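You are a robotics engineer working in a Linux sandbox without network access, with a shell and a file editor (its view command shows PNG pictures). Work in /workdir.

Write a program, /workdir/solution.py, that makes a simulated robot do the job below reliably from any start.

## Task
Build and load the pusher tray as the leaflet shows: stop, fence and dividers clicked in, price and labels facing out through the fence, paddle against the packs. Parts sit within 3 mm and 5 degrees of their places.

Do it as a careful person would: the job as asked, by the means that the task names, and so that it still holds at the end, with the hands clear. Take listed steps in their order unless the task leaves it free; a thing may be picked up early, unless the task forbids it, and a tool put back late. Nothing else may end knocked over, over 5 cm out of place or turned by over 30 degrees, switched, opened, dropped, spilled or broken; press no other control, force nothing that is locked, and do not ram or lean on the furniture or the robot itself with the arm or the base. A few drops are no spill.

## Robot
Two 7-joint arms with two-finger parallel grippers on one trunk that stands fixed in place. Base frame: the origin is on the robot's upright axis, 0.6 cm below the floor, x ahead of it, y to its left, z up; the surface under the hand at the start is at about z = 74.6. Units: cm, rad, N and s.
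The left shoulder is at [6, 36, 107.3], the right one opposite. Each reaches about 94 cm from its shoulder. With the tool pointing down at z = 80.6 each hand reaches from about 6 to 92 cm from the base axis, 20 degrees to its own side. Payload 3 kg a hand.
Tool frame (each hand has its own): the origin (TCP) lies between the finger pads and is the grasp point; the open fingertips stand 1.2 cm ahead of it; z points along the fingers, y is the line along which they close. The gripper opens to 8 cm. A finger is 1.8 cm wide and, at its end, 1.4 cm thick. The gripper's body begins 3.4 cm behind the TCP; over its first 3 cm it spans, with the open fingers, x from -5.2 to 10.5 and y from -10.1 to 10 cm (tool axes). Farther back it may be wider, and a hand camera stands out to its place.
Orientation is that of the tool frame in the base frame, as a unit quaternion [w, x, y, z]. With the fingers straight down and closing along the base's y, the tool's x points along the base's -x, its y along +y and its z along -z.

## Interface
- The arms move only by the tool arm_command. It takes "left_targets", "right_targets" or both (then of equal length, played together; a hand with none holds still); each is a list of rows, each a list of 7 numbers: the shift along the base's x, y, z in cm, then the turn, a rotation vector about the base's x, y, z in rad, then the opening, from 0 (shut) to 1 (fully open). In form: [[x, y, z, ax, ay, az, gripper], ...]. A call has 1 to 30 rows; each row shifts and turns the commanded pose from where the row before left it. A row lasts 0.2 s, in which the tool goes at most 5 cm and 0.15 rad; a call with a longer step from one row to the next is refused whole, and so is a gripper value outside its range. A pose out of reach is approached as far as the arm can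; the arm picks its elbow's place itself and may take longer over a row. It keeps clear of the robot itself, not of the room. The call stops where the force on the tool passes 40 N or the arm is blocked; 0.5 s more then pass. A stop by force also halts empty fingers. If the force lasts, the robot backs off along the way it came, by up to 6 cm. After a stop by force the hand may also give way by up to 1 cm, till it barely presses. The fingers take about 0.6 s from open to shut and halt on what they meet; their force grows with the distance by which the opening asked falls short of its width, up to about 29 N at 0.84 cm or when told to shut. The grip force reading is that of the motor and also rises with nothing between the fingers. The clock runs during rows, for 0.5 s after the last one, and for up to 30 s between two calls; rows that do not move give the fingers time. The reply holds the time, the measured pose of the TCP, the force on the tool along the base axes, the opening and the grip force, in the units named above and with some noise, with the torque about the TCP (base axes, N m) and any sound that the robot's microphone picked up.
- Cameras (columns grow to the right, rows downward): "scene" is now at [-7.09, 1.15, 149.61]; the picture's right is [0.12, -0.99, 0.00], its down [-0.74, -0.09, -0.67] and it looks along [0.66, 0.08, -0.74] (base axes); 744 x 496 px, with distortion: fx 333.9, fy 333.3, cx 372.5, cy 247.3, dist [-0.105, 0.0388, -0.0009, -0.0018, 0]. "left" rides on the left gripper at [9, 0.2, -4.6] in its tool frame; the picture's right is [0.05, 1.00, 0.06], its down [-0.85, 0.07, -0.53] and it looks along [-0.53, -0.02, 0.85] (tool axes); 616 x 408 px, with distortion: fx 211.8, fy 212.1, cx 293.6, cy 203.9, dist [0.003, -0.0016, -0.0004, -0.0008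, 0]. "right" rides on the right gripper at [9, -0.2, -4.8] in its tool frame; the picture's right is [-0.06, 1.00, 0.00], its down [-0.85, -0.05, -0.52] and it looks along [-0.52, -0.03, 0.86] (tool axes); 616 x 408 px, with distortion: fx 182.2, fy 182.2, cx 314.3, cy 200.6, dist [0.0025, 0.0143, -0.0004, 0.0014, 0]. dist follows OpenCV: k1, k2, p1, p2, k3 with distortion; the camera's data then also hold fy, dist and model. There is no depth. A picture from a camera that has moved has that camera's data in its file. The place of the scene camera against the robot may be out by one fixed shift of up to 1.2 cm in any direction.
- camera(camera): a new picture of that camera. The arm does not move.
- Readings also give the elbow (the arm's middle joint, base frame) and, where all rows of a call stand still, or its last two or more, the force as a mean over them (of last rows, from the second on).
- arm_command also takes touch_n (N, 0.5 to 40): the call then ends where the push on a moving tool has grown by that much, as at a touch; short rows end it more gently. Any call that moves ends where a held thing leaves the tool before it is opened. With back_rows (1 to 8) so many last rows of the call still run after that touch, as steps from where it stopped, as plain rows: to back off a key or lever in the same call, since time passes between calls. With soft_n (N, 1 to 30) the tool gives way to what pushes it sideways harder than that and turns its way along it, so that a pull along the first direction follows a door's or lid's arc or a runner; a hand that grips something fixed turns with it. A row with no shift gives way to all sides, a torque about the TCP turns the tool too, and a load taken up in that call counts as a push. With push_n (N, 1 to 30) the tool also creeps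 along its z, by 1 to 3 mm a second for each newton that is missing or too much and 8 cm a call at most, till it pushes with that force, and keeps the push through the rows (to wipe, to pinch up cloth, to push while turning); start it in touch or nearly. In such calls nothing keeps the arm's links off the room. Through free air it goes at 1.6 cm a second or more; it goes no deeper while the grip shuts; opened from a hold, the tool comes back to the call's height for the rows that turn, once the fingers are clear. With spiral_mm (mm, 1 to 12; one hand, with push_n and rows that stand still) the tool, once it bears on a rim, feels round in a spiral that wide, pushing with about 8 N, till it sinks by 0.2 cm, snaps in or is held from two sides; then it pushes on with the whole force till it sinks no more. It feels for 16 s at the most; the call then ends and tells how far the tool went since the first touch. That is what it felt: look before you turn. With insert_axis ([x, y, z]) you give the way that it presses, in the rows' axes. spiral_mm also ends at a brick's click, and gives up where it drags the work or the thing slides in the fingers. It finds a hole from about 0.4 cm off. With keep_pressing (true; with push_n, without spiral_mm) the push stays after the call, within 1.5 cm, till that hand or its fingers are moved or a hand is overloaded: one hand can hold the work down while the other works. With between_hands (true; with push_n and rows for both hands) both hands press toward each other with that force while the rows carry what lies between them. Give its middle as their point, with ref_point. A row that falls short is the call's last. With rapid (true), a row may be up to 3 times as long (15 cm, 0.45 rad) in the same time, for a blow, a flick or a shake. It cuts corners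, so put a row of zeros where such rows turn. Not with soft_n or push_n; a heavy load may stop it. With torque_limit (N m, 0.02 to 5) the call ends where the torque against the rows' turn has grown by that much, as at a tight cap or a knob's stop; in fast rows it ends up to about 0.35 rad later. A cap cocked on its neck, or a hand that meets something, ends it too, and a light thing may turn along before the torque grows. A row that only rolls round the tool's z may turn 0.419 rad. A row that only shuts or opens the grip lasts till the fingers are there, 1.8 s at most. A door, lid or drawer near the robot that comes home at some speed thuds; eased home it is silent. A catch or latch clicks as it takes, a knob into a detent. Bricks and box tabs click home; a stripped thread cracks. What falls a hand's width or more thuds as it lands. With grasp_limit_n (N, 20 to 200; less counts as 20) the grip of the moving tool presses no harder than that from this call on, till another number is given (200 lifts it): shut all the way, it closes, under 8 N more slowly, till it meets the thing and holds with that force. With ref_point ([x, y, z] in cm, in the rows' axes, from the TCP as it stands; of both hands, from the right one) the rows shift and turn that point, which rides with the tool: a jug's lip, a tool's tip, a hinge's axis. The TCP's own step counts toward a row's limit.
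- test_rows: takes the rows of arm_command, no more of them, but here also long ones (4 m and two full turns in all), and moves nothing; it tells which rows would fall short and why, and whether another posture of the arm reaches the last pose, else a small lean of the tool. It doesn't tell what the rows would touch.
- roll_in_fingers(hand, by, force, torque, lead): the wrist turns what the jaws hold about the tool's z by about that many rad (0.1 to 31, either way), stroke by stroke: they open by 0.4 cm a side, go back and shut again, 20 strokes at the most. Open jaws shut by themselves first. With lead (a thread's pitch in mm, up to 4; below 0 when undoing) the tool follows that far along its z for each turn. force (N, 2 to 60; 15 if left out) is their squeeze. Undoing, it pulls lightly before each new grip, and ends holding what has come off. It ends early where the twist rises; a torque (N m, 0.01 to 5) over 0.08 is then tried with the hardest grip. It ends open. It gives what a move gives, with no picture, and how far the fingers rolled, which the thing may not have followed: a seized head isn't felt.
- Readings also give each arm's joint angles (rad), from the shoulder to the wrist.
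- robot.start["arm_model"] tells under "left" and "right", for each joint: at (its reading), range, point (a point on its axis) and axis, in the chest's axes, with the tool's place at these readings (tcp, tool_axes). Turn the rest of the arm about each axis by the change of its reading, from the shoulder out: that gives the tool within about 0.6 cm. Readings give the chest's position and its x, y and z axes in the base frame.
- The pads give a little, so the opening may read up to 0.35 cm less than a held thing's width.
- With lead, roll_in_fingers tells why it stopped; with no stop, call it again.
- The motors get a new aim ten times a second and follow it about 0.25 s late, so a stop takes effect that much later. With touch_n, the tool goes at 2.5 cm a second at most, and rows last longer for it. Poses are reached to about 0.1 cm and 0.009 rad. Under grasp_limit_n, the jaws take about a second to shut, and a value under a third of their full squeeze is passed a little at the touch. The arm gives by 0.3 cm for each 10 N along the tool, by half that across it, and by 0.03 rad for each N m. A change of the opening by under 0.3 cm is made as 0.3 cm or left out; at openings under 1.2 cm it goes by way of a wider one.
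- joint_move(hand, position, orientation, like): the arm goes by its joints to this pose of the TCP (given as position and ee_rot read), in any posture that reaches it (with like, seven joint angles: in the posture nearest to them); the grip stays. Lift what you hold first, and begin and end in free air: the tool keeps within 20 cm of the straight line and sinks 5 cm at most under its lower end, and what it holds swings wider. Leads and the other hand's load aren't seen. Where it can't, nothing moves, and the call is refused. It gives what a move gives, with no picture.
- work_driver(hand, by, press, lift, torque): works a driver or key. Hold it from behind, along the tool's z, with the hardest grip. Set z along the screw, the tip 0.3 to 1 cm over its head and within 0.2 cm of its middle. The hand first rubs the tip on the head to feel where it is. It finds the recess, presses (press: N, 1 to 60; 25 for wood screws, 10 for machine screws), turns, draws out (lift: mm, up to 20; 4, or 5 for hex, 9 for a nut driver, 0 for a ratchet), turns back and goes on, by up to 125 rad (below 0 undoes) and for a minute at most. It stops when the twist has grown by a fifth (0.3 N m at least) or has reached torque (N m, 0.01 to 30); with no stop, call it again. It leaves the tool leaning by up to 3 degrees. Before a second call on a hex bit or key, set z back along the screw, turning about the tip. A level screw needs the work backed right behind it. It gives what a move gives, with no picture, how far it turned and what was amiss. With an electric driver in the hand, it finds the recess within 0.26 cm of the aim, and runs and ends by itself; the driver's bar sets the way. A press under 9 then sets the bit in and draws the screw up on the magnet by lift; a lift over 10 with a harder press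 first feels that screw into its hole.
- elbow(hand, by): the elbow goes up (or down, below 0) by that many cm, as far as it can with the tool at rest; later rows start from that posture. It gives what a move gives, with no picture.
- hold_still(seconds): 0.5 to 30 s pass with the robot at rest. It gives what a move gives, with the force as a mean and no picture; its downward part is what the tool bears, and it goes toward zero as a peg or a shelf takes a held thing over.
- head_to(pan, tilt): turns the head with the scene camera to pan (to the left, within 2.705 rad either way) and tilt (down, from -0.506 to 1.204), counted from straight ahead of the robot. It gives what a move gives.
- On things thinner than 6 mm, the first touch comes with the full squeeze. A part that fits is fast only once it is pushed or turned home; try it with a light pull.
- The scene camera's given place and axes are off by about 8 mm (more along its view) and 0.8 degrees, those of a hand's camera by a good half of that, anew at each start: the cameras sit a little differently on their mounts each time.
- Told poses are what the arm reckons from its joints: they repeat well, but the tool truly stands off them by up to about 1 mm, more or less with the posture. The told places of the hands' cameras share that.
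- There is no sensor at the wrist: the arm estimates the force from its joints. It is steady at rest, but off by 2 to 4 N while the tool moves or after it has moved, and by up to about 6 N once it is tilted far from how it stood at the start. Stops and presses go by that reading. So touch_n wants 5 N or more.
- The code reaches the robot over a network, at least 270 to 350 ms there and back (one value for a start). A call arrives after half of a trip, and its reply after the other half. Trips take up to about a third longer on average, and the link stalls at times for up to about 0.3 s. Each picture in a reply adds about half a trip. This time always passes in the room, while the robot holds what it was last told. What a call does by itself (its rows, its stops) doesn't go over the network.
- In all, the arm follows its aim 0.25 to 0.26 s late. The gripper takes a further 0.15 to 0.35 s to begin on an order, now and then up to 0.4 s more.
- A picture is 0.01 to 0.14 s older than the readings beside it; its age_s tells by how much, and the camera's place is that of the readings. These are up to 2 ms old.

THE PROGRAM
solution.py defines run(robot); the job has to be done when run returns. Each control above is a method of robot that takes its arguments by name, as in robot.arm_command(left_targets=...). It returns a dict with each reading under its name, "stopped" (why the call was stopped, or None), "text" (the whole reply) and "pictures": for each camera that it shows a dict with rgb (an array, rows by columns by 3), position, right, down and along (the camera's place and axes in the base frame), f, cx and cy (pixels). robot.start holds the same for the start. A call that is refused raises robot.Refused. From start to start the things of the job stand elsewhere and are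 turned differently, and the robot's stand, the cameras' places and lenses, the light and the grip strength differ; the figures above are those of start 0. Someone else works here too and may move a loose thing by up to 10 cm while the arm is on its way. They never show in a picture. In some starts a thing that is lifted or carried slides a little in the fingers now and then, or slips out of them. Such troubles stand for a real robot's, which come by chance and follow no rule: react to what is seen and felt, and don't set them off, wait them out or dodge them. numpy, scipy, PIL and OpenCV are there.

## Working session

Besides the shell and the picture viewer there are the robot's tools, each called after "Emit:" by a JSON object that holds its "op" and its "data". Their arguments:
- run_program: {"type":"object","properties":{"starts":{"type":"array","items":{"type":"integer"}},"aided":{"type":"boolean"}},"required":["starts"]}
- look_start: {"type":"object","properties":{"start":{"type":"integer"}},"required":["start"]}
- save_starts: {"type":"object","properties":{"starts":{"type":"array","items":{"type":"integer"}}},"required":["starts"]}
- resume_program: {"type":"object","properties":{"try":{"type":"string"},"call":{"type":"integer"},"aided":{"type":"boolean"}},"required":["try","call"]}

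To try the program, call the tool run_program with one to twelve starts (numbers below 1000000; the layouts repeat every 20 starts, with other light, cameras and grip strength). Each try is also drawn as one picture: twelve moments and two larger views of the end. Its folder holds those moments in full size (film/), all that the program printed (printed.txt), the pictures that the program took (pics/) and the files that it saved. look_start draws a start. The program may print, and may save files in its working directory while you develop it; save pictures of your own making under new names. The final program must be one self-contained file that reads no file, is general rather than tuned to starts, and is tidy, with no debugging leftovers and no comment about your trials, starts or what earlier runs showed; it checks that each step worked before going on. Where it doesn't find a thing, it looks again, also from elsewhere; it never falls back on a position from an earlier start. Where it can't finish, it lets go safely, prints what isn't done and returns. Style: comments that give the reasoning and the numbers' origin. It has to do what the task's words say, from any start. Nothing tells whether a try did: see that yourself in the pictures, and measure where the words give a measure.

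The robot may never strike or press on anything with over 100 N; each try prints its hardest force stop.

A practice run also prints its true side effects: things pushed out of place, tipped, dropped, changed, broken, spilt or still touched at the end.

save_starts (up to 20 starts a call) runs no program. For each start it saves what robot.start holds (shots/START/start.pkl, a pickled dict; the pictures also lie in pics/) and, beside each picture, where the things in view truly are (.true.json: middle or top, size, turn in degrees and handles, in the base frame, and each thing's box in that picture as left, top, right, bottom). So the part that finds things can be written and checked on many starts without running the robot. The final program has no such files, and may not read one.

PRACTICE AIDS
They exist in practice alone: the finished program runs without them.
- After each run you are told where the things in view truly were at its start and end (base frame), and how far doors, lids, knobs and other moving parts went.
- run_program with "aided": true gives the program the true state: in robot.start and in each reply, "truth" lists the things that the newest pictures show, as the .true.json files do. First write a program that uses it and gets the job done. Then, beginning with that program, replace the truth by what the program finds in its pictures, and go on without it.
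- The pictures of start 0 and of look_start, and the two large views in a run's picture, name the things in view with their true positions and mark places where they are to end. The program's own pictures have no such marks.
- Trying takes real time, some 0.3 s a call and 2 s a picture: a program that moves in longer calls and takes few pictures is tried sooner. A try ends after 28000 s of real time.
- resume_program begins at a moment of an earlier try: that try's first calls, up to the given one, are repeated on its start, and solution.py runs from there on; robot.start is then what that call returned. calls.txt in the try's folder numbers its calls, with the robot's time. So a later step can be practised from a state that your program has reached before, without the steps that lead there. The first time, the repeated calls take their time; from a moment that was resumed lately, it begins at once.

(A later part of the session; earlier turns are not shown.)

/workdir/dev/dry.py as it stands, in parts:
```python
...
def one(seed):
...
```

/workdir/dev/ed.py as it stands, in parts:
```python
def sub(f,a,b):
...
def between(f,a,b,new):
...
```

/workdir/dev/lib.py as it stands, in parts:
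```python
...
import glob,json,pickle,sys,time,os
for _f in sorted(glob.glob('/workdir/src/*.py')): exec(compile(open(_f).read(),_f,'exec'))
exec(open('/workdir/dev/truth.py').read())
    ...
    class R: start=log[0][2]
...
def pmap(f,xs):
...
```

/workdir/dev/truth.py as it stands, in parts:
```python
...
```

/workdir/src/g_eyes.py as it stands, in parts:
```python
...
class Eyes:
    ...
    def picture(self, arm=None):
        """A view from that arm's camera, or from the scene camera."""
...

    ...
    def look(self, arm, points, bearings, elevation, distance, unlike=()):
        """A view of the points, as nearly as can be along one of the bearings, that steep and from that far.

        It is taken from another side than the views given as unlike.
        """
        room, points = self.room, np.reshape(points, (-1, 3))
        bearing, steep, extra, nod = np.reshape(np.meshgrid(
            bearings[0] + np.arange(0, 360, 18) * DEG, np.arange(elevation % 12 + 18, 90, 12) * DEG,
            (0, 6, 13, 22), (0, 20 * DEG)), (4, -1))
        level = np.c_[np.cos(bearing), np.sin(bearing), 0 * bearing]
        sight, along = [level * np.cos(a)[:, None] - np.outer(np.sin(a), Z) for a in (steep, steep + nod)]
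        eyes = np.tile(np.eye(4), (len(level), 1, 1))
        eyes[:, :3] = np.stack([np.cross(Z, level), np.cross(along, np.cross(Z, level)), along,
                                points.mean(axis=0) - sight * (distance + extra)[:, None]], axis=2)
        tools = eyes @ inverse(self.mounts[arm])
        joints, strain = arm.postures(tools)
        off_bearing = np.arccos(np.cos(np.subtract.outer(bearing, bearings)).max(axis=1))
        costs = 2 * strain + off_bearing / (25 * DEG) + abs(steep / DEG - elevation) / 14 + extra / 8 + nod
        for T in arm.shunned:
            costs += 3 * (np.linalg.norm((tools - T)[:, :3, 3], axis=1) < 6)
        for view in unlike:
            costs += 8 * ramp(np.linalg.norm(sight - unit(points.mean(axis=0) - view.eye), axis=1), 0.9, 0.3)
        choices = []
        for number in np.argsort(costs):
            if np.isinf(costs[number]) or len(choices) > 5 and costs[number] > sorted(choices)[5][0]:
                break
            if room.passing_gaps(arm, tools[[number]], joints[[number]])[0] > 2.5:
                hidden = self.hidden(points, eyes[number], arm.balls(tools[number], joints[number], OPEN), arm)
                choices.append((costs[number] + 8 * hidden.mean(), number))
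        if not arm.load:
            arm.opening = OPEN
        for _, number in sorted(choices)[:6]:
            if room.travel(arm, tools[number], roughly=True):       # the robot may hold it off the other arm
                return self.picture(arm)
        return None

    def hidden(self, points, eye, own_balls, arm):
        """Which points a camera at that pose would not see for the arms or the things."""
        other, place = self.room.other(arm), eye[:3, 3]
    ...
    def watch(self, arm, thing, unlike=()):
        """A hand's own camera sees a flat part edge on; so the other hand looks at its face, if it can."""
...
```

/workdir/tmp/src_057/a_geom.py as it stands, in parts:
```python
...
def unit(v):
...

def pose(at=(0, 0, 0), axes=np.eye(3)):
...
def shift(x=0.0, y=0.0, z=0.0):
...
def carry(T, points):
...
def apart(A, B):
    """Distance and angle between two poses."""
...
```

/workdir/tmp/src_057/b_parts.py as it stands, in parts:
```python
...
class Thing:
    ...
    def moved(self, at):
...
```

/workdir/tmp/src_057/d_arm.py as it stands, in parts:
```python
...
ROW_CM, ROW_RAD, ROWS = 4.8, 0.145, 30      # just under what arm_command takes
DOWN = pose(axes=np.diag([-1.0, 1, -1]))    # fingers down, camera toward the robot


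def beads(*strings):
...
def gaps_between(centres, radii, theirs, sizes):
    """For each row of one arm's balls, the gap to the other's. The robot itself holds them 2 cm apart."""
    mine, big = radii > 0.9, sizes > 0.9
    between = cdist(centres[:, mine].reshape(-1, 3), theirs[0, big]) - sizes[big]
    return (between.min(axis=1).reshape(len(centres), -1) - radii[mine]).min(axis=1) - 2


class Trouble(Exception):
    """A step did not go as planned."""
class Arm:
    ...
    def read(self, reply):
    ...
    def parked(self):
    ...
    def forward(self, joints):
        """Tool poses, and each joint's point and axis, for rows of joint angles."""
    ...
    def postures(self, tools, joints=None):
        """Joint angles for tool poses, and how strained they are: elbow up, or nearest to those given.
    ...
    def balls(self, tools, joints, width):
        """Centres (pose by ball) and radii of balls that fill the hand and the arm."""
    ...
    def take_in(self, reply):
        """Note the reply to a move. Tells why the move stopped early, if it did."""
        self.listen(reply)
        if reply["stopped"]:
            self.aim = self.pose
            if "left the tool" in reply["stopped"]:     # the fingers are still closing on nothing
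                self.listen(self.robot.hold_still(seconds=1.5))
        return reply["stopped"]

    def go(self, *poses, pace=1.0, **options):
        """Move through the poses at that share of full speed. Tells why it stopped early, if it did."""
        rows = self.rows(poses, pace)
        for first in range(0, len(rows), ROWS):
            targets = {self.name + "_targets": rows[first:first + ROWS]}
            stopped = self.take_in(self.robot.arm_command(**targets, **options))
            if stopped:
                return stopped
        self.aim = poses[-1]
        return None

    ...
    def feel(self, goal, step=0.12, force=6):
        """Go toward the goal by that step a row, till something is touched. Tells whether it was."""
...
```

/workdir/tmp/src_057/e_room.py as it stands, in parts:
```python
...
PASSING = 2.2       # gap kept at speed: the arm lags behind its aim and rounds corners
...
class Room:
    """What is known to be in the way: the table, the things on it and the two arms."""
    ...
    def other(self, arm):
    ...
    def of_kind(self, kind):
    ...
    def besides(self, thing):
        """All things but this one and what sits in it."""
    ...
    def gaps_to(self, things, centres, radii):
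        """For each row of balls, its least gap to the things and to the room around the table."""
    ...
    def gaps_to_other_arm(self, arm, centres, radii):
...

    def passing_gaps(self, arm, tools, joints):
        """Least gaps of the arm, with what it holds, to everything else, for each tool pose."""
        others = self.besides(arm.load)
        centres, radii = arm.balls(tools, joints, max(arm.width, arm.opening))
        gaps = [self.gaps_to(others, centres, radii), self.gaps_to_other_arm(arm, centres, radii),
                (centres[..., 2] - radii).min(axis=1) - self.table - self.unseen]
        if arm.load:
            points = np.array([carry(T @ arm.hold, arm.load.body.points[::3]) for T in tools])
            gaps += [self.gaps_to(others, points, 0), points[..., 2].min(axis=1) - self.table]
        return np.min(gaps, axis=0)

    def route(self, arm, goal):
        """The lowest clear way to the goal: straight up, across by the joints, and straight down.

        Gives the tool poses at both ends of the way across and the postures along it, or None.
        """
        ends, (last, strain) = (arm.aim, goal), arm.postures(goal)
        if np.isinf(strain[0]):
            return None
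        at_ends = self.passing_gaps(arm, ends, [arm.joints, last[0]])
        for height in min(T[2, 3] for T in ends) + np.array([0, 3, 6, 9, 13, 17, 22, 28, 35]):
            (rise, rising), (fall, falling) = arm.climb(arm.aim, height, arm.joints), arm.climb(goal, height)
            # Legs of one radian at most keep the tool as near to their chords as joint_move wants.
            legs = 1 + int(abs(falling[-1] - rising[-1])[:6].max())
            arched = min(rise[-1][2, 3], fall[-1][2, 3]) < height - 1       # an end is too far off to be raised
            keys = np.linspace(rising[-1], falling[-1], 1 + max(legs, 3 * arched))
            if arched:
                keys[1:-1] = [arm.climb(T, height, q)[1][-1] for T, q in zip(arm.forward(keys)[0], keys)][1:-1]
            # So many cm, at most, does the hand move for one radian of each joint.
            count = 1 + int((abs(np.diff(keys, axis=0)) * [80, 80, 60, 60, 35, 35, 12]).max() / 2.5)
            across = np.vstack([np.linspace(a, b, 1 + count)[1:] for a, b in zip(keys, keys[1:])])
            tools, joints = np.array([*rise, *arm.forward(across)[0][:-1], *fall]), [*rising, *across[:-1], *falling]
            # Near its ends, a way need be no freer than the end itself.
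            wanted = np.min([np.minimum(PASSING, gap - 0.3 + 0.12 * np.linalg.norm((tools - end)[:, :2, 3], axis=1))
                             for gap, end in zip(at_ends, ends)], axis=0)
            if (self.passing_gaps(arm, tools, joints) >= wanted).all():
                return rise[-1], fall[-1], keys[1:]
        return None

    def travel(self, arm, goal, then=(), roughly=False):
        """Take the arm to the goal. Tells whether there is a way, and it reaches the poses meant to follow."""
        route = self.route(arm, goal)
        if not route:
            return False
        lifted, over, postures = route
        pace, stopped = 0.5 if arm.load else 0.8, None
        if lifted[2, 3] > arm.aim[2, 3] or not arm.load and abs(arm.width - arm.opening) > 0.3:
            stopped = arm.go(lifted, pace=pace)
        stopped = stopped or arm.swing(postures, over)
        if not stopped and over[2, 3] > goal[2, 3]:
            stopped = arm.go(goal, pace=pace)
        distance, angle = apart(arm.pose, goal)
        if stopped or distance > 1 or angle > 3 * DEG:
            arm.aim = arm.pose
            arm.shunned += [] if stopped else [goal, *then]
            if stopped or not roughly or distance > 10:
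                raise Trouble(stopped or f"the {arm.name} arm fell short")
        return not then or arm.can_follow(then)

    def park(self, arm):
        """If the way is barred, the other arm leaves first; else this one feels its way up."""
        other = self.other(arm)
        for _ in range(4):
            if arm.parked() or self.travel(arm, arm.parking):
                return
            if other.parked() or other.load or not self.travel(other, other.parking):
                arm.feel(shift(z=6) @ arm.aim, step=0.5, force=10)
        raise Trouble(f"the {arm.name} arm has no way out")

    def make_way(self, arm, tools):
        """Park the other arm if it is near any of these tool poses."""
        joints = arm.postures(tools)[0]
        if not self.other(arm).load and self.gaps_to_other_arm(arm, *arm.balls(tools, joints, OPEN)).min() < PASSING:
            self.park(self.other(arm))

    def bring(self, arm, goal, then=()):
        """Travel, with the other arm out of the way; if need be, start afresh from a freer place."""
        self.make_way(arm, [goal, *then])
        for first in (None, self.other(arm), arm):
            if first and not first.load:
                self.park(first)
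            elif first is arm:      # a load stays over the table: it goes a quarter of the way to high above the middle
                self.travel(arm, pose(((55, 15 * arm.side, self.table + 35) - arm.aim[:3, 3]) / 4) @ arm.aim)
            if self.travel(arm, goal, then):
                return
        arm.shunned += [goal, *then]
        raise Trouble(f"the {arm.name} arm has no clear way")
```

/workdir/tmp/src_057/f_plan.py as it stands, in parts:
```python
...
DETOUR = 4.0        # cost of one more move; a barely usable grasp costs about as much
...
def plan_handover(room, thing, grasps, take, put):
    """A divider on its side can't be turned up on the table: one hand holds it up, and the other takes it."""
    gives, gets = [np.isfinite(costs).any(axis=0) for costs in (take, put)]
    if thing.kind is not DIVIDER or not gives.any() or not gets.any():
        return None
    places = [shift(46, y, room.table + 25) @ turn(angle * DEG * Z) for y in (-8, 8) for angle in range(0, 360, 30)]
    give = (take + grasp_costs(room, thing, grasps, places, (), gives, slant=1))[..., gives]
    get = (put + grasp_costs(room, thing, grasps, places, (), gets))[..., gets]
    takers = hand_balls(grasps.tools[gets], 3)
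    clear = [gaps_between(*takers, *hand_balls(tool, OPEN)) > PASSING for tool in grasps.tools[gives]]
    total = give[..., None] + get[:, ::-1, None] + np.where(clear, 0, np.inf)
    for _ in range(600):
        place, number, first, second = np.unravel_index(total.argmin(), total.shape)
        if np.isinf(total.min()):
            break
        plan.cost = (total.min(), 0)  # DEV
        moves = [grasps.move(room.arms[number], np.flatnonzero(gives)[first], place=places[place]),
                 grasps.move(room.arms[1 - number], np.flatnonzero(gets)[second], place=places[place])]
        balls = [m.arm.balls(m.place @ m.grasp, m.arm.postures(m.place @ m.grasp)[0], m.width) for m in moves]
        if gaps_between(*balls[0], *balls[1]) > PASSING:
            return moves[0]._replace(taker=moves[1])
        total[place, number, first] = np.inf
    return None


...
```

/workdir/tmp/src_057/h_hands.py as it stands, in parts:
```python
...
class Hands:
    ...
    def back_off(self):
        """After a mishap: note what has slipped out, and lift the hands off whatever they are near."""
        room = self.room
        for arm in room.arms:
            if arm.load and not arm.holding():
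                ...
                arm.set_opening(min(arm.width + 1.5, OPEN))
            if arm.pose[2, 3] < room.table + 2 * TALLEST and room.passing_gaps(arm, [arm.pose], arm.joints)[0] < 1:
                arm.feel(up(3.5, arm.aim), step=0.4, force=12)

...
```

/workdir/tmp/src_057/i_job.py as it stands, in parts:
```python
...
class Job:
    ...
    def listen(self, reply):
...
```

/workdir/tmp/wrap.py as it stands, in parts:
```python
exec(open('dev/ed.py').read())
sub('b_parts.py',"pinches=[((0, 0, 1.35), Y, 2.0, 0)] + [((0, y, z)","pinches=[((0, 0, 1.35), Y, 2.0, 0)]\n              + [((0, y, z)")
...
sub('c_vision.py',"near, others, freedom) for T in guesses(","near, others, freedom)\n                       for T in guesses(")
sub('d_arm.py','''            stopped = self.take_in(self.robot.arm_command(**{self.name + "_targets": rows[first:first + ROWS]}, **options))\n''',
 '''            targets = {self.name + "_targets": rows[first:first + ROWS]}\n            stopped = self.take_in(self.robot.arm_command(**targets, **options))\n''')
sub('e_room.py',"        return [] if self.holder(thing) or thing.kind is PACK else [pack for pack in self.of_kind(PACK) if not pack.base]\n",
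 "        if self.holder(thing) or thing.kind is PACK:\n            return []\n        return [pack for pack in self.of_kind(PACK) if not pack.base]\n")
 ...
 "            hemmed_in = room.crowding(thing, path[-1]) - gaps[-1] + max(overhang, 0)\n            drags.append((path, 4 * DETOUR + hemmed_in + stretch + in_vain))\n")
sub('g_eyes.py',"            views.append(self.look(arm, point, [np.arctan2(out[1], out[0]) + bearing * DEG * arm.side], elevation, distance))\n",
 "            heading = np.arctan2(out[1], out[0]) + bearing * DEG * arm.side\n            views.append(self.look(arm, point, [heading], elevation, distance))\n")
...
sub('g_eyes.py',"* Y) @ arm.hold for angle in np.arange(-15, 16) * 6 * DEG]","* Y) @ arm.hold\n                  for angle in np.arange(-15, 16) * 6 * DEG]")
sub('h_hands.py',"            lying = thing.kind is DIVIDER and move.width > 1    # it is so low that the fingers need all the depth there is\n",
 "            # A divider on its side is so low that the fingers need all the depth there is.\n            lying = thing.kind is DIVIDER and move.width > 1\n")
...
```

```bash
cd /workdir && cat > tmp/fix.py <<'E'
exec(open('dev/ed.py').read())
sub('d_arm.py','''DOWN = pose(axes=np.diag([-1.0, 1, -1]))    # fingers down, camera toward the robot
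''','''DOWN = pose(axes=np.diag([-1.0, 1, -1]))    # fingers down, camera toward the robot
FELL_SHORT = "an arm fell short of its aim"
''')
sub('d_arm.py','''    """For each row of one arm's balls, the gap to the other's. The robot itself holds them 2 cm apart."""
''','''    """For each row of one arm's balls, the gap to the other's, less the 3.8 cm that the robot itself keeps free."""
''')
sub('d_arm.py',"- radii[mine]).min(axis=1) - 2\n","- radii[mine]).min(axis=1) - 3.8\n")
between('d_arm.py','''        if reply["stopped"]:
''','''    def go(self''','''        # After a row that falls short the robot leaves out the rest, without counting that as a stop.
        stopped = reply["stopped"] or (FELL_SHORT if "out of reach" in reply["text"] else None)
        if stopped:
            self.aim = self.pose
            if "left the tool" in stopped:      # the fingers are still closing on nothing
                self.listen(self.robot.hold_still(seconds=1.5))
        return stopped

''')
between('e_room.py','''    def passing_gaps(''','''    def route(''','''    def passing_gaps(self, arm, tools, joints):
        """For each tool pose, the least gaps of the arm, with what it holds, to the room and to the other arm."""
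        others = self.besides(arm.load)
        centres, radii = arm.balls(tools, joints, max(arm.width, arm.opening))
        gaps = [self.gaps_to(others, centres, radii), (centres[..., 2] - radii).min(axis=1) - self.table - self.unseen]
        if arm.load:
            points = np.array([carry(T @ arm.hold, arm.load.body.points[::3]) for T in tools])
            gaps += [self.gaps_to(others, points, 0), points[..., 2].min(axis=1) - self.table]
        return np.c_[np.min(gaps, axis=0), self.gaps_to_other_arm(arm, centres, radii)]

''')
sub('e_room.py','''            wanted = np.min([np.minimum(PASSING, gap - 0.3 + 0.12 * np.linalg.norm((tools - end)[:, :2, 3], axis=1))
                             for gap, end in zip(at_ends, ends)], axis=0)
            if (self.passing_gaps(arm, tools, joints) >= wanted).all():
''','''            wanted = np.min([gaps - 0.3 + 0.12 * np.linalg.norm((tools - end)[:, :2, 3:], axis=1)
                             for gaps, end in zip(at_ends, ends)], axis=0)
            if (self.passing_gaps(arm, tools, joints) >= np.minimum(wanted, PASSING)).all():
''')
sub('e_room.py','''            stopped = arm.go(lifted, pace=pace)
''','''            stopped = arm.go(lifted, pace=pace)
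        if stopped is FELL_SHORT:       # held down by the other arm, it may still have a clear way from where it is
            across = np.linspace(arm.joints, postures[0], 25)
            gaps = self.passing_gaps(arm, arm.forward(across)[0], across)[:, 0]
            stopped = None if gaps.min() > min(gaps[0] - 0.3, PASSING) else stopped
''')
between('e_room.py','''        if stopped or distance > 1 or angle''','''        return not then or''','''        if stopped and stopped is not FELL_SHORT:
            raise Trouble(stopped)
        if distance > 1 or angle > 3 * DEG:
            arm.aim = arm.pose
            arm.shunned += [goal, *then]
            if not roughly or distance > 10:
                raise Trouble(FELL_SHORT)
''')
sub('h_hands.py',"room.passing_gaps(arm, [arm.pose], arm.joints)[0] < 1","room.passing_gaps(arm, [arm.pose], arm.joints)[0, 0] < 1")
sub('g_eyes.py',"joints[[number]])[0] > 2.5","joints[[number]]).min() > 2.5")
E
python tmp/fix.py; grep -n "passing_gaps\|gaps_between\|gaps_to_other_arm" src/*.py dev/dry.py | cut -c1-170; cat dev/dry.py
```

```text
src/d_arm.py:38:def gaps_between(centres, radii, theirs, sizes):
src/e_room.py:134:    def gaps_to_other_arm(self, arm, centres, radii):
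src/e_room.py:136:        return gaps_between(centres, radii, *other.balls(other.pose, other.joints, other.width))
src/e_room.py:138:    def passing_gaps(self, arm, tools, joints):
src/e_room.py:146:        return np.c_[np.min(gaps, axis=0), self.gaps_to_other_arm(arm, centres, radii)]
src/e_room.py:156:        at_ends = self.passing_gaps(arm, ends, [arm.joints, last[0]])
src/e_room.py:172:            if (self.passing_gaps(arm, tools, joints) >= np.minimum(wanted, PASSING)).all():
src/e_room.py:187:            gaps = self.passing_gaps(arm, arm.forward(across)[0], across)[:, 0]
src/e_room.py:215:        if not self.other(arm).load and self.gaps_to_other_arm(arm, *arm.balls(tools, joints, OPEN)).min() < PASSING:
src/f_plan.py:156:    clear = [gaps_between(*takers, *hand_balls(tool, OPEN)) > PASSING for tool in grasps.tools[gives]]
src/f_plan.py:166:        if gaps_between(*balls[0], *balls[1]) > PASSING:
src/g_eyes.py:59:            if room.passing_gaps(arm, tools[[number]], joints[[number]]).min() > 2.5:
src/h_hands.py:31:            if arm.pose[2, 3] < room.table + 2 * TALLEST and room.passing_gaps(arm, [arm.pose], arm.joints)[0, 0] < 1:
# planner-only runs: dry.py FIRST LAST (seed; layout = seed%20)
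exec(open('/workdir/dev/lib.py').read())
import traceback
RUNS={}
for d in sorted(glob.glob('/workdir/runs/0[345]*/states.pkl')):
    if d[14:17] in('039','040','041','056'): RUNS[start_of(d[:-11])%20]=d[:-11]
def tele(a,T,q=None):
    a.pose=a.aim=T; a.joints=a.postures(T,a.joints[None])[0][0] if q is None else q
    a.width=a.opening or (a.gripped if a.load else getattr(a,'w',0))
    if a.load: G['R'].move(a.load,T@a.hold)
Arm.go=lambda a,*p,**k:tele(a,p[-1]); Arm.swing=lambda a,q,g:tele(a,g,q[-1]); Arm.can_follow=lambda a,p:True; Arm.settle=lambda a,g,**k:None
for n in('confirm','measure_load','read_mark'): setattr(Eyes,n,lambda *a,**k:True)
for n in('views_at_hand','views_round','picture'): setattr(Eyes,n,lambda *a,**k:[])
Hands.still_there=lambda *a:True
def _fl(s): s.room.lost=[]
Eyes.find_lost=_fl
def _loc(s,t):
    rest=min(t.kind.rests,key=lambda r:-r[2,0]); t.pose=t.resting(rest,np.r_[t.middle[:2],s.room.table],G['rng'].random()*6.28)
Eyes.locate=_loc
_g=Hands.grip; G={}
def scatter(R,t,far,rests):
    for _ in range(50):
        v=G['rng'].normal(size=2); v*=far*G['rng'].random()**.5/np.linalg.norm(v)
        T=t.resting(rests[G['rng'].integers(len(rests))],np.r_[t.middle[:2]+v,R.table],G['rng'].random()*6.28) if rests else shift(*v)@t.pose
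        if R.gaps_at(t,[T])[0]>0.5 and R.overhang(carry(T,t.body.middle))<3: R.move(t,T); return True
def grip(s,t,m):
    m.arm.w=m.width-(PACK_TAPER if t.kind is PACK and m.grasp[2,3]<t.body.middle[2] else 0); held=s.room.holder(t)
    try: ok=_g(s,t,m)
    finally: m.arm.w=0
    G['n']+=1
    if G['n']>70: raise KeyError('too many grips')
    if not held and t.kind in(PACK,STOP,FENCE,PADDLE,DIVIDER,SPRING) and G['rng'].random()<G['p']:
        rests=[r for r in t.kind.rests if not(t.kind is PADDLE and r[2,0]<-.7) and not(t.kind is DIVIDER and (abs(r[2,0])>.3 or r[2,2]<-.7)) and not(t.kind in(STOP,FENCE) and abs(r[2,1])>.9)]
        if scatter(s.room,t,9,rests): m.arm.load=None; m.arm.width=0; raise Trouble('DROP %s %s'%(t.kind.name,np.r_[t.middle[:2].round(),t.pose[2,:3].round(1)]))
    return ok
Hands.grip=grip
def _li(s,arm,place,depth,across): tool=s.tool_for(arm,place); s.room.make_way(arm,[up(depth,tool),tool]); arm.go(tool)
Hands.lower_into=_li
_p=Hands.press
def _pr(s,*a): _p(s,*a); G['job'].clicked=True
Hands.press=_pr
def _nu(s,t):
    R=s.room; R.stuck[t].append(t.middle); arm,tools=s.reach(t,nudges(R,t)); s.touch(arm,tools); d=(tools[-1]-tools[0])[:3,3]*[1,1,0]
    if len(tools)==8: R.move(t,pose(d)@t.pose)
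    else:
        d=unit(d); e=pose(np.r_[t.middle[:2],R.table]+d*t.body.high[0]); T=e@turn(np.cross(Z,d)*np.pi/2)@inverse(e)@t.pose
        if R.gaps_at(t,[T])[0]>-1: t.pose=T
    arm.go(s.clear_above(tools[-1]))
Hands.nudge=_nu
def print_(*a): G['log'].append(' '.join(map(str,a)).replace('Trouble: ','').replace('the ','').replace(' to its place as it lies','').replace('there is no way to take','no way'))
def one(seed):
    global print
    r=Replay(RUNS[seed%20]); st=[x for x in r.states if x[2]=='survey'][-1]; R=r.at(st[1],st=st); job=r.job; r.Refused=Trouble
    rng=np.random.default_rng(seed); G.update(R=R,job=job,rng=rng,n=0,log=[],p=.15*(seed//20%2)); print=print_; t0=time.time()
    loose=[t for t in R.things[2:] if not t.base]; t=loose[rng.integers(len(loose))]; scatter(R,t,10,None)
    R.move(R.track,shift(*rng.normal(0,.4,2))@R.track.pose)
    try: bad=next((s[0] for s in job.steps()[1:-2] if not job.attempt(*s[1:])),None)
    except Exception: bad=traceback.format_exc()[-200:] if G['n']<=70 else 'LOOP'
    log=[k+('*%d'%n if n>1 else '') for k,n in((k,len(list(g))) for k,g in itertools.groupby(G['log']))]
    return '%d %s n%d %.0fs %s'%(seed,'FAIL '+bad if bad else 'ok',G['n'],time.time()-t0,'; '.join(log))
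if __name__=='__main__' and len(sys.argv)>2:
    for s in pmap(one,range(int(sys.argv[1]),int(sys.argv[2])) if len(sys.argv)==3 else map(int,sys.argv[1:])): sys.stdout.write(s+'\n'); sys.stdout.flush()
```

```bash
cd /workdir && cat > dev/dry2.py <<'E'
# planner-only runs with the watcher moving and both dividers lying on their sides in odd blocks
import sys; A=sys.argv[1:]; sys.argv=sys.argv[:1]
exec(open('/workdir/dev/dry.py').read())
class V: pass
def pic(s,arm=None):
    v=V(); v.pose=arm.pose@s.mounts[arm]; v.eye=v.pose[:3,3]; return v
Eyes.picture=pic
def vah(s,arm,t):
    vs=s.watch(arm,t)
    if vs and G['rng'].random()<.3:
        if not s.watch(arm,t,vs): G['log'].append('no 2nd view')
    if not vs: G['log'].append('NO VIEW '+t.kind.name)
    else: d=t.middle-vs[0].eye; G.setdefault('d',[]).append((np.linalg.norm(d),abs(unit(d)@arm.pose[:3,1])))
    return vs
Eyes.views_at_hand=vah
_sc=scatter
def one2(seed):
    global scatter
    G['d']=[]
    def sc(R,t,far,rests):
        if rests is None and seed//20%2==0:
            for d in R.of_kind(DIVIDER): _sc(R,d,4,[r for r in DIVIDER.rests if abs(r[2,1])>.9])
        return _sc(R,t,far,rests)
    scatter=sc
    o=one(seed); d=np.array(G['d'])
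    return o+' | view dist %.1f max %.0f face %.2f'%(d[:,0].mean(),d[:,0].max(),d[:,1].mean())
for s in pmap(one2,range(int(A[0]),int(A[1])) if len(A)==2 else map(int,A)): sys.stdout.write(s[:330]+'\n'); sys.stdout.flush()
E
OMP_NUM_THREADS=1 timeout 570 python dev/dry2.py 0 20
```

```text
0 ok n14 25s right arm has no way out*2 | view dist 27.7 max 36 face 0.54
1 ok n14 20s NO VIEW divider | view dist 31.4 max 36 face 0.61
2 ok n16 36s left arm has no way out | view dist 31.6 max 44 face 0.61
3 ok n17 41s no way pack | view dist 29.3 max 44 face 0.56
4 ok n16 25s right arm has no way out | view dist 29.9 max 36 face 0.64
5 ok n16 29s  | view dist 30.0 max 36 face 0.54
6 ok n14 26s NO VIEW divider | view dist 31.0 max 36 face 0.57
7 ok n15 28s  | view dist 28.9 max 35 face 0.57
8 ok n14 33s left arm has no way out | view dist 32.0 max 44 face 0.60
9 ok n17 34s no 2nd view | view dist 31.0 max 36 face 0.60
10 ok n14 31s NO VIEW fence; left arm has no way out | view dist 30.1 max 36 face 0.62
11 ok n16 31s  | view dist 29.6 max 35 face 0.56
12 ok n14 26s left arm has no way out | view dist 31.5 max 44 face 0.60
13 ok n16 33s left arm has no way out*2 | view dist 29.1 max 36 face 0.64
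14 ok n13 31s right arm has no way out | view dist 27.5 max 44 face 0.57
15 ok n15 27s no 2nd view | view dist 29.5 max 44 face 0.61
16 ok n14 26s NO VIEW fence; right arm has no way out | view dist 30.4 max 36 face 0.58
17 ok n16 31s  | view dist 29.8 max 44 face 0.57
18 ok n20 30s left arm has no way out | view dist 29.1 max 44 face 0.54
19 ok n16 24s  | view dist 29.6 max 44 face 0.58
```

```bash
cd /workdir && sed -i "s#glob.glob('/workdir/src/\*.py')#glob.glob('/workdir/'+os.environ.get('SRC','src')+'/*.py')#" dev/lib.py && SRC=tmp/src_057 OMP_NUM_THREADS=1 timeout 570 python dev/dry2.py 0 14
```

```text
0 ok n15 26s right arm has no way out*2 | view dist 27.2 max 35 face 0.65
1 ok n15 20s  | view dist 28.6 max 35 face 0.62
2 ok n15 34s left arm has no way out | view dist 27.6 max 44 face 0.58
3 ok n17 42s NO VIEW divider; no way pack | view dist 28.2 max 44 face 0.58
4 ok n15 24s no 2nd view; right arm has no way out | view dist 26.6 max 35 face 0.65
5 ok n15 28s left arm has no way out | view dist 27.2 max 35 face 0.57
6 ok n14 26s  | view dist 28.7 max 35 face 0.60
7 ok n15 29s  | view dist 27.4 max 35 face 0.60
8 ok n14 33s left arm has no way out | view dist 29.4 max 44 face 0.63
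9 ok n17 34s  | view dist 27.9 max 35 face 0.62
10 ok n14 32s left arm has no way out | view dist 29.0 max 44 face 0.60
11 ok n16 33s left arm has no way out | view dist 28.0 max 35 face 0.60
12 ok n13 23s no 2nd view; left arm has no way out | view dist 29.4 max 44 face 0.62
13 ok n16 30s left arm has no way out*2 | view dist 26.7 max 35 face 0.63
```

```bash
cd /workdir && cat > tmp/dbg.py <<'E'
import sys
src=open('/workdir/dev/dry2.py').read().rsplit('for s in pmap',1)[0]
exec(src)
_route=Room.route
def route(s,arm,goal):
    r=_route(s,arm,goal)
    if r is None:
        st=[f.name for f in traceback.extract_stack()[-7:-1]]
        sys.stdout.write('%s from %s z%s to %s ends %s other %s %s %s\n'%(arm.name,arm.aim[:3,3].round(),arm.aim[:3,2].round(1),goal[:3,3].round(),s.passing_gaps(arm,(arm.aim,goal),[arm.joints,arm.postures(goal)[0][0]]).round(1).tolist(),s.other(arm).pose[:3,3].round(),s.other(arm).load and s.other(arm).load.kind.name,st[-5:-1]))
    return r
Room.route=route
for a in A: sys.stdout.write(one2(int(a))+'\n')
E
OMP_NUM_THREADS=1 python tmp/dbg.py 8 10 6 | cut -c1-230
```

```text
left from [ 37.   2. 101.] z[0.6 0.8 0. ] to [ 38.  62. 110.] ends [[4.0, 0.5], [4.0, 32.4]] other [ 49.   8. 103.] divider ['set_down', 'bring', 'make_way', 'park']
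left from [ 37.   2. 107.] z[0.6 0.8 0. ] to [ 38.  62. 110.] ends [[4.0, -2.6], [4.0, 32.4]] other [ 49.   8. 103.] divider ['set_down', 'bring', 'make_way', 'park']
left from [ 37.   2. 113.] z[0.6 0.8 0. ] to [ 38.  62. 110.] ends [[4.0, -5.0], [4.0, 32.4]] other [ 49.   8. 103.] divider ['set_down', 'bring', 'make_way', 'park']
left from [ 37.   2. 119.] z[0.6 0.8 0. ] to [ 38.  62. 110.] ends [[4.0, -8.9], [4.0, 32.4]] other [ 49.   8. 103.] divider ['set_down', 'bring', 'make_way', 'park']
left from [ 37.   2. 125.] z[0.6 0.8 0. ] to [ 38.  62. 110.] ends [[4.0, -11.0], [4.0, 32.4]] other [ 49.   8. 103.] divider ['set_down', 'bring', 'make_way', 'park']
8 ok n14 32s left arm has no way out | view dist 32.0 max 44 face 0.60
left from [ 36.   5. 102.] z[0.6 0.8 0. ] to [ 38.  62. 110.] ends [[4.0, 4.9], [4.0, 33.7]] other [ 48.   7. 104.] divider ['set_down', 'bring', 'make_way', 'park']
left from [ 36.   5. 108.] z[0.6 0.8 0. ] to [ 38.  62. 110.] ends [[4.0, 2.1], [4.0, 33.7]] other [ 48.   7. 104.] divider ['set_down', 'bring', 'make_way', 'park']
left from [ 36.   5. 114.] z[0.6 0.8 0. ] to [ 38.  62. 110.] ends [[4.0, -0.9], [4.0, 33.7]] other [ 48.   7. 104.] divider ['set_down', 'bring', 'make_way', 'park']
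left from [ 36.   5. 120.] z[0.6 0.8 0. ] to [ 38.  62. 110.] ends [[4.0, -3.0], [4.0, 33.7]] other [ 48.   7. 104.] divider ['set_down', 'bring', 'make_way', 'park']
left from [ 36.   5. 126.] z[0.6 0.8 0. ] to [ 38.  62. 110.] ends [[4.0, -6.4], [4.0, 33.7]] other [ 48.   7. 104.] divider ['set_down', 'bring', 'make_way', 'park']
10 ok n14 31s NO VIEW fence; left arm has no way out | view dist 30.1 max 36 face 0.62
left from [ 36.   5. 102.] z[0.4 0.9 0. ] to [ 59. -21.  92.] ends [[4.0, 3.5], [4.0, 3.1]] other [ 68. -35.  82.] divider ['set_down', 'vah', 'watch', 'look']
left from [ 36.   5. 102.] z[0.4 0.9 0. ] to [ 56. -16.  95.] ends [[4.0, 3.5], [4.0, 6.9]] other [ 68. -35.  82.] divider ['set_down', 'vah', 'watch', 'look']
left from [ 36.   5. 102.] z[0.4 0.9 0. ] to [ 69. -14.  95.] ends [[4.0, 3.5], [4.0, 6.0]] other [ 68. -35.  82.] divider ['set_down', 'vah', 'watch', 'look']
left from [ 36.   5. 102.] z[0.4 0.9 0. ] to [ 56. -15.  92.] ends [[4.0, 3.5], [4.0, 4.2]] other [ 68. -35.  82.] divider ['set_down', 'vah', 'watch', 'look']
left from [ 36.   5. 102.] z[0.4 0.9 0. ] to [ 69. -14.  92.] ends [[4.0, 3.5], [3.7, 5.7]] other [ 68. -35.  82.] divider ['set_down', 'vah', 'watch', 'look']
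left from [ 36.   5. 102.] z[0.4 0.9 0. ] to [ 51. -19.  95.] ends [[4.0, 3.5], [4.0, 3.8]] other [ 68. -35.  82.] divider ['set_down', 'vah', 'watch', 'look']
6 ok n14 27s NO VIEW divider | view dist 31.0 max 36 face 0.57
```

```bash
cd /workdir && cat > tmp/fix.py <<'E'
exec(open('dev/ed.py').read())
sub('e_room.py','''else this one feels its way up."""''','''else this one edges away."""''')
sub('e_room.py','''                arm.feel(shift(z=6) @ arm.aim, step=0.5, force=10)
        raise Trouble(f"the {arm.name} arm has no way out")
''','''                self.edge_away(arm)
        raise Trouble(f"the {arm.name} arm has no way out")

    def edge_away(self, arm, far=6):
        """Feel upward; or, if the hand is well clear of all things, in the direction that best leaves the other arm."""
        tools = [pose(far * way) @ arm.aim for way in (0 * Z, Z, -Z, -X, arm.side * Y, -arm.aim[:3, 2])]
        joints, strain = arm.postures(tools, np.tile(arm.joints, (len(tools), 1)))
        to_room, to_arm = self.passing_gaps(arm, tools, joints).T
        clear = np.isfinite(strain) & (to_room[0] + to_room > far + 1)
        arm.feel(tools[1 + np.where(clear, to_arm, -np.inf)[1:].argmax()], step=0.5, force=10)
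''')
sub('g_eyes.py',"(0, 6, 13, 22), (0, 20 * DEG)","(0, 3, 6, 10, 15, 22), (0, 20 * DEG)")
sub('g_eyes.py',"len(choices) > 5 and costs[number] > sorted(choices)[5][0]","len(choices) > 7 and costs[number] > sorted(choices)[7][0]")
sub('g_eyes.py',"sorted(choices)[:6]","sorted(choices)[:8]")
sub('g_eyes.py','''                return self.picture(arm)
        return None
''','''                return self.picture(arm)
        if choices and not arm.load and not arm.parked() and room.travel(arm, arm.parking):     # from there, more ways are free
            return self.look(arm, points, bearings, elevation, distance, unlike)
        return None
''')
sub('g_eyes.py',"        if choices and not arm.load and not arm.parked() and room.travel(arm, arm.parking):     # from there, more ways are free\n","        # From the parking place, more ways are free.\n        if choices and not arm.load and not arm.parked() and room.travel(arm, arm.parking):\n")
E
python tmp/fix.py; sed -i "s/G\['log'\].append('NO VIEW '+t.kind.name)/G['log'].append('NO VIEW '+t.kind.name+' '+traceback.extract_stack()[-2].name)/" dev/dry2.py; OMP_NUM_THREADS=1 timeout 570 python dev/dry2.py 0 20
```

```text
0 ok n14 30s right arm has no way out; NO VIEW divider hold_over; right arm has no way out; NO VIEW divider hold_over; NO VIEW paddle push_paddle | view dist 27.5 max 37 face 0.56
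1 ok n14 23s  | view dist 31.0 max 37 face 0.62
2 ok n16 42s left arm has no way out*2 | view dist 30.6 max 44 face 0.67
3 ok n17 47s no way pack | view dist 28.4 max 37 face 0.54
4 ok n16 28s  | view dist 28.9 max 37 face 0.64
5 ok n16 33s  | view dist 28.9 max 37 face 0.55
6 ok n14 34s  | view dist 30.0 max 37 face 0.58
7 ok n15 32s  | view dist 28.8 max 43 face 0.58
8 ok n14 40s left arm has no way out; NO VIEW divider set_down | view dist 30.7 max 37 face 0.61
9 ok n17 37s  | view dist 30.3 max 37 face 0.62
10 ok n14 34s NO VIEW fence set_down; left arm has no way out; NO VIEW divider set_down | view dist 29.4 max 33 face 0.55
11 ok n16 35s  | view dist 28.1 max 32 face 0.56
12 ok n14 32s left arm has no way out | view dist 29.8 max 44 face 0.60
13 FAIL click the first divider in n9 36s left arm has no way out*16 | view dist 28.4 max 33 face 0.68
14 ok n13 33s right arm has no way out | view dist 27.6 max 44 face 0.60
15 ok n15 29s  | view dist 28.8 max 43 face 0.60
16 ok n14 29s NO VIEW fence set_down; right arm has no way out | view dist 29.5 max 37 face 0.57
17 ok n16 29s  | view dist 29.1 max 44 face 0.59
18 ok n20 33s left arm has no way out | view dist 27.9 max 37 face 0.56
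19 ok n16 28s  | view dist 28.7 max 44 face 0.59
```

```bash
cd /workdir && cat > tmp/dbg.py <<'E'
import sys
src=open('/workdir/dev/dry2.py').read().rsplit('for s in pmap',1)[0]
exec(src)
_route=Room.route; _pg=Room.passing_gaps; L=[]; N=[0]
def pg(s,arm,tools,joints):
    g=_pg(s,arm,tools,joints); L.append((g,tools)); return g
Room.passing_gaps=pg
def route(s,arm,goal):
    L.clear(); r=_route(s,arm,goal)
    if r is None and goal is arm.parking:
        N[0]+=1
        if N[0]<4:
            sys.stdout.write('%s from %s z%s q%s -> q%s ends %s\n'%(arm.name,arm.aim[:3,3].round(),arm.aim[:3,2].round(1),arm.joints.round(1),arm.postures(goal)[0][0].round(1),L[0][0][0].round(1)))
            for g,T in L[1::3]: sys.stdout.write('     room %.1f at %s, arm %.1f at %s\n'%(g[:,0].min(),T[g[:,0].argmin()][:3,3].round(),g[:,1].min(),T[g[:,1].argmin()][:3,3].round()))
        else: raise KeyError('x')
    return r
Room.route=route
for a in A: N[0]=0; one2(int(a))
E
OMP_NUM_THREADS=1 python tmp/dbg.py 13 10 0 | cut -c1-200
```

```text
left from [ 41. -16. 101.] z[0.1 1.  0. ] q[ 1.4  1.5 -0.7  0.4 -0.5  2.6  0.4] -> q[-0.7 -0.4 -0.   2.4 -0.   1.1 -0.1] ends [4.  1.8]
     room -4.2 at [ 52.   4. 100.], arm -13.6 at [57. 16. 99.]
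     room -3.0 at [ 51.   2. 105.], arm -14.3 at [ 55.  11. 107.]
     room -2.2 at [ 49.  -1. 107.], arm -15.3 at [ 55.   7. 112.]
left from [ 41. -16. 107.] z[0.1 1.  0. ] q[ 1.3  1.6 -1.3  0.1 -0.2  2.6  0. ] -> q[-0.7 -0.4 -0.   2.4 -0.   1.1 -0.1] ends [ 4.  -0.7]
     room -2.8 at [ 52.   2. 107.], arm -13.8 at [ 57.  12. 106.]
     room -1.9 at [ 49.  -2. 110.], arm -14.8 at [ 57.  12. 113.]
     room -2.2 at [ 50.  -1. 110.], arm -14.9 at [ 58.  11. 115.]
left from [ 41. -16. 113.] z[0.1 1.  0. ] q[ 1.8  1.5 -1.6  1.  -0.1  2.3 -0.1] -> q[-0.7 -0.4 -0.   2.4 -0.   1.1 -0.1] ends [ 4.  -5.7]
     room 2.2 at [ 50.  -4. 116.], arm -15.2 at [ 58.   7. 116.]
     room 2.7 at [ 50.  -3. 116.], arm -16.5 at [ 57.   6. 118.]
     room 2.2 at [ 50.  -3. 115.], arm -16.1 at [ 56.   6. 117.]
left from [ 36.   5. 102.] z[0.6 0.8 0. ] q[ 1.2  0.3  0.   2.2 -1.   2.   1. ] -> q[-0.7 -0.4  0.   2.4  0.   1.1 -0.1] ends [4.  4.9]
     room -3.0 at [ 42.  19. 101.], arm -9.5 at [ 44.  26. 101.]
     room -2.9 at [ 43.  22. 108.], arm -9.1 at [ 44.  25. 107.]
     room 4.0 at [ 36.   5. 102.], arm -12.0 at [ 42.  17. 122.]
left from [36.  5. 96.] z[0.6 0.8 0. ] q[ 1.2  0.4  0.   2.2 -1.   1.9  1.1] -> q[-0.7 -0.4  0.   2.4  0.   1.1 -0.1] ends [4.  7.2]
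     room -4.3 at [43. 22. 98.], arm -10.3 at [44. 25. 98.]
     room -3.0 at [ 43.  22. 103.], arm -9.5 at [ 44.  26. 103.]
     room 2.4 at [ 43.  19. 115.], arm -11.1 at [ 44.  22. 115.]
left from [36.  5. 90.] z[0.6 0.8 0. ] q[ 1.2  0.6  0.   2.1 -1.   1.8  1.2] -> q[-0.7 -0.4  0.   2.4  0.   1.1 -0.1] ends [4.  9.1]
     room -5.2 at [45. 25. 95.], arm -10.3 at [45. 25. 95.]
     room -4.4 at [43. 21. 99.], arm -9.6 at [ 44.  26. 100.]
     room -2.0 at [ 43.  22. 109.], arm -9.0 at [ 44.  26. 108.]
right from [ 35.  -5. 102.] z[ 0.6 -0.8  0. ] q[ 1.2  0.3  0.   2.2 -1.   2.   1. ] -> q[-0.7 -0.4  0.   2.4 -0.   1.1 -0.1] ends [4.  3.3]
     room -3.1 at [ 43. -21. 102.], arm -11.4 at [ 44. -28. 102.]
     room -2.9 at [ 43. -22. 108.], arm -10.6 at [ 44. -25. 108.]
     room 4.0 at [ 35.  -5. 102.], arm -15.9 at [ 43. -18. 122.]
right from [35. -5. 96.] z[ 0.6 -0.8  0. ] q[ 1.2  0.4  0.   2.2 -1.   1.9  1.1] -> q[-0.7 -0.4  0.   2.4 -0.   1.1 -0.1] ends [4.  5.1]
     room -4.4 at [ 43. -22.  98.], arm -10.9 at [ 44. -28.  99.]
     room -2.9 at [ 43. -22. 104.], arm -11.5 at [ 44. -28. 103.]
     room 2.3 at [ 42. -19. 116.], arm -15.3 at [ 44. -24. 115.]
right from [35. -5. 90.] z[ 0.6 -0.8  0. ] q[ 1.2  0.6  0.   2.1 -1.   1.8  1.2] -> q[-0.7 -0.4  0.   2.4 -0.   1.1 -0.1] ends [4.  6.2]
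     room -5.3 at [ 44. -25.  95.], arm -10.0 at [ 45. -31.  96.]
     room -4.4 at [ 43. -22. 100.], arm -10.9 at [ 44. -27. 100.]
     room -2.1 at [ 43. -22. 109.], arm -11.5 at [ 44. -25. 109.]
```

```bash
cd /workdir && cat > tmp/fix.py <<'E'
exec(open('dev/ed.py').read())
between('e_room.py','''    def park(self, arm):''','''    def make_way(''','''    def give_way(self, arm):
        """Park the arm; but a load stays over the table, and only goes up and aside. Tells whether the arm moved."""
        if not arm.load:
            return not arm.parked() and self.travel(arm, arm.parking)
        aside = unit((55, 25 * arm.side, self.table + 35) - arm.aim[:3, 3])
        goals = [pose(far * way) @ arm.aim for way in (aside, Z) for far in (12, 6)]
        gaps = self.passing_gaps(arm, goals, arm.postures(goals)[0]).min(axis=1)
        return any(gap > PASSING and self.travel(arm, goal) for goal, gap in zip(goals, gaps))

    def park(self, arm):
        """If the way is barred, the other arm gives way first; else this one feels its way up."""
        for _ in range(4):
            if arm.parked() or self.travel(arm, arm.parking):
                return
            if not self.give_way(self.other(arm)):
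                arm.feel(shift(z=6) @ arm.aim, step=0.5, force=10)
            elif self.other(arm).load:
                raise Trouble("the arms were in each other's way")
        raise Trouble(f"the {arm.name} arm has no way out")

''')
sub('e_room.py','''            elif first is arm:      # a load stays over the table: it goes a quarter of the way to high above the middle
                self.travel(arm, pose(((55, 15 * arm.side, self.table + 35) - arm.aim[:3, 3]) / 4) @ arm.aim)
''','''            elif first is arm:
                self.give_way(arm)
''')
E
python tmp/fix.py; OMP_NUM_THREADS=1 timeout 570 python dev/dry2.py 0 2 8 10 12 13 14 16 18
cat > tmp/fix.py <<'E'
exec(open('dev/ed.py').read())
sub('f_plan.py','''    get = (put + grasp_costs''','''    # If the giving hand points toward its own side, the arms cross, and it can't leave before the other.
    sideways = (np.array(places)[:, None] @ grasps.tools[gives])[:, None, :, 1, 2]
    give += 3 * DETOUR * np.maximum(sideways * [[arm.side] for arm in room.arms], 0)
    get = (put + grasp_costs''')
E
python tmp/fix.py
```

```text
0 ok n16 29s arms were in each other's way; NO VIEW divider set_down; arms were in each other's way; NO VIEW divider set_down | view dist 28.6 max 37 face 0.56
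2 ok n16 36s arms were in each other's way | view dist 30.9 max 44 face 0.62
8 ok n13 36s arms were in each other's way*2 | view dist 31.2 max 44 face 0.60
10 ok n13 35s NO VIEW fence set_down; arms were in each other's way*2 | view dist 29.7 max 37 face 0.55
12 ok n15 29s arms were in each other's way | view dist 30.1 max 37 face 0.58
13 ok n16 37s left arm has no way out*2 | view dist 28.6 max 37 face 0.64
14 ok n14 38s arms were in each other's way | view dist 27.2 max 44 face 0.55
16 ok n14 32s NO VIEW fence set_down; arms were in each other's way*2 | view dist 28.7 max 37 face 0.57
18 ok n21 35s arms were in each other's way*3 | view dist 28.2 max 37 face 0.57
```

```bash
cd /workdir && OMP_NUM_THREADS=1 timeout 575 python dev/dry2.py 0 20
```

```text
0 ok n14 23s  | view dist 27.8 max 37 face 0.53
1 ok n13 20s  | view dist 30.7 max 37 face 0.60
2 ok n16 38s  | view dist 31.2 max 44 face 0.62
3 ok n17 44s no way pack | view dist 28.4 max 37 face 0.54
4 ok n15 25s  | view dist 28.7 max 37 face 0.66
5 ok n16 31s  | view dist 28.9 max 37 face 0.55
6 ok n13 28s  | view dist 29.3 max 36 face 0.59
7 ok n15 30s  | view dist 28.8 max 43 face 0.58
8 ok n14 36s  | view dist 31.6 max 44 face 0.60
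9 ok n16 36s  | view dist 29.8 max 37 face 0.62
10 ok n14 31s NO VIEW fence set_down | view dist 28.1 max 33 face 0.55
11 ok n16 35s  | view dist 28.1 max 32 face 0.56
12 ok n15 28s  | view dist 30.1 max 37 face 0.58
13 ok n15 31s  | view dist 27.8 max 33 face 0.62
14 ok n14 34s  | view dist 27.4 max 44 face 0.58
15 ok n14 24s  | view dist 28.8 max 43 face 0.61
16 ok n14 26s NO VIEW fence set_down | view dist 29.8 max 37 face 0.58
17 ok n16 28s  | view dist 29.1 max 44 face 0.59
18 ok n20 29s  | view dist 27.9 max 37 face 0.56
19 ok n16 25s  | view dist 28.7 max 44 face 0.59
```

```bash
cd /workdir && OMP_NUM_THREADS=1 timeout 575 python dev/dry2.py 20 40 | sed -E 's/DROP ([a-z]+) \[[^]]*\]/D-\1/g' | cut -c1-200; cat dev/drop.py; grep -l "taker\|hand_over" runs/*/printed.txt 2>/dev/null | head -3
```

```text
20 ok n20 53s D-paddle; D-paddle; D-paddle; no way paddle*3; D-paddle; D-paddle; no way paddle; right arm has no clear way | view dist 31.1 max 43 face 0.61
21 ok n13 21s D-pack; arms were in each other's way | view dist 31.9 max 45 face 0.61
22 ok n20 64s D-fence; D-fence; D-fence; D-fence | view dist 29.9 max 37 face 0.67
23 ok n21 34s D-fence; NO VIEW fence set_down; D-fence; D-pack; D-pack | view dist 30.9 max 45 face 0.58
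24 ok n16 27s D-fence; D-divider | view dist 30.7 max 37 face 0.65
25 ok n15 27s D-fence; D-divider | view dist 30.4 max 37 face 0.54
26 ok n15 25s D-pack | view dist 30.0 max 43 face 0.59
27 ok n16 25s D-paddle; D-pack; D-pack | view dist 30.0 max 43 face 0.59
28 ok n16 28s D-fence; D-fence | view dist 30.1 max 37 face 0.64
29 ok n15 30s D-stop; D-pack | view dist 28.4 max 37 face 0.60
30 ok n15 28s NO VIEW fence set_down; D-divider; D-pack | view dist 30.3 max 36 face 0.57
31 ok n13 20s D-fence | view dist 28.6 max 32 face 0.56
32 ok n14 21s D-fence; D-fence | view dist 29.7 max 37 face 0.57
33 ok n15 28s D-fence; D-pack | view dist 30.6 max 37 face 0.61
34 ok n15 42s D-stop | view dist 29.3 max 44 face 0.55
35 ok n16 37s D-spring; D-spring; D-divider | view dist 32.8 max 44 face 0.56
36 ok n11 24s  | view dist 28.6 max 37 face 0.57
37 ok n19 33s D-fence; D-divider; D-pack | view dist 28.4 max 44 face 0.56
38 ok n21 47s D-fence; D-pack; no way pack*2 | view dist 28.4 max 37 face 0.56
39 ok n14 25s D-fence | view dist 28.5 max 44 face 0.55
# dev only: lets loads fall, to practise the recovery
LIMIT=4500; P_DROP={'price card':0,'card holder':0,'pack':.4,'divider':.3,'paddle':.8}; P_ELSE=.35; MOST=1
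_ti=Arm.take_in; _gr=Hands.grip; _D={'n':collections.Counter()}
def _g(self,thing,move):
    ok=_gr(self,thing,move)
    rng=_D.setdefault('rng',np.random.default_rng(int(abs(self.room.track.pose[0,3]*1e4))))
    move.arm.drop_in=None
    if ok and _D['n'][thing]<MOST and rng.random()<P_DROP.get(thing.kind.name,P_ELSE): move.arm.drop_in=int(rng.choice([1,2,2,3,3,4]))
    return ok
def _t(self,reply):
    s=_ti(self,reply)
    if not s and self.holding() and getattr(self,'drop_in',None):
        self.drop_in-=1
        if not self.drop_in:
            _D['n'][self.load]+=1; print('INJECT',self.load.kind.name,np.round(self.load.middle,1))
            self.robot.arm_command(**{self.name+'_targets':[[0]*6+[min(1,(self.width+.5)/8)]]})
            self.listen(self.robot.arm_command(**{self.name+'_targets':[[0]*7]*4})); self.listen(self.robot.hold_still(seconds=1))
            self.aim=self.pose; return 'injected drop'
    return s
Hands.grip=_g; Arm.take_in=_t
```

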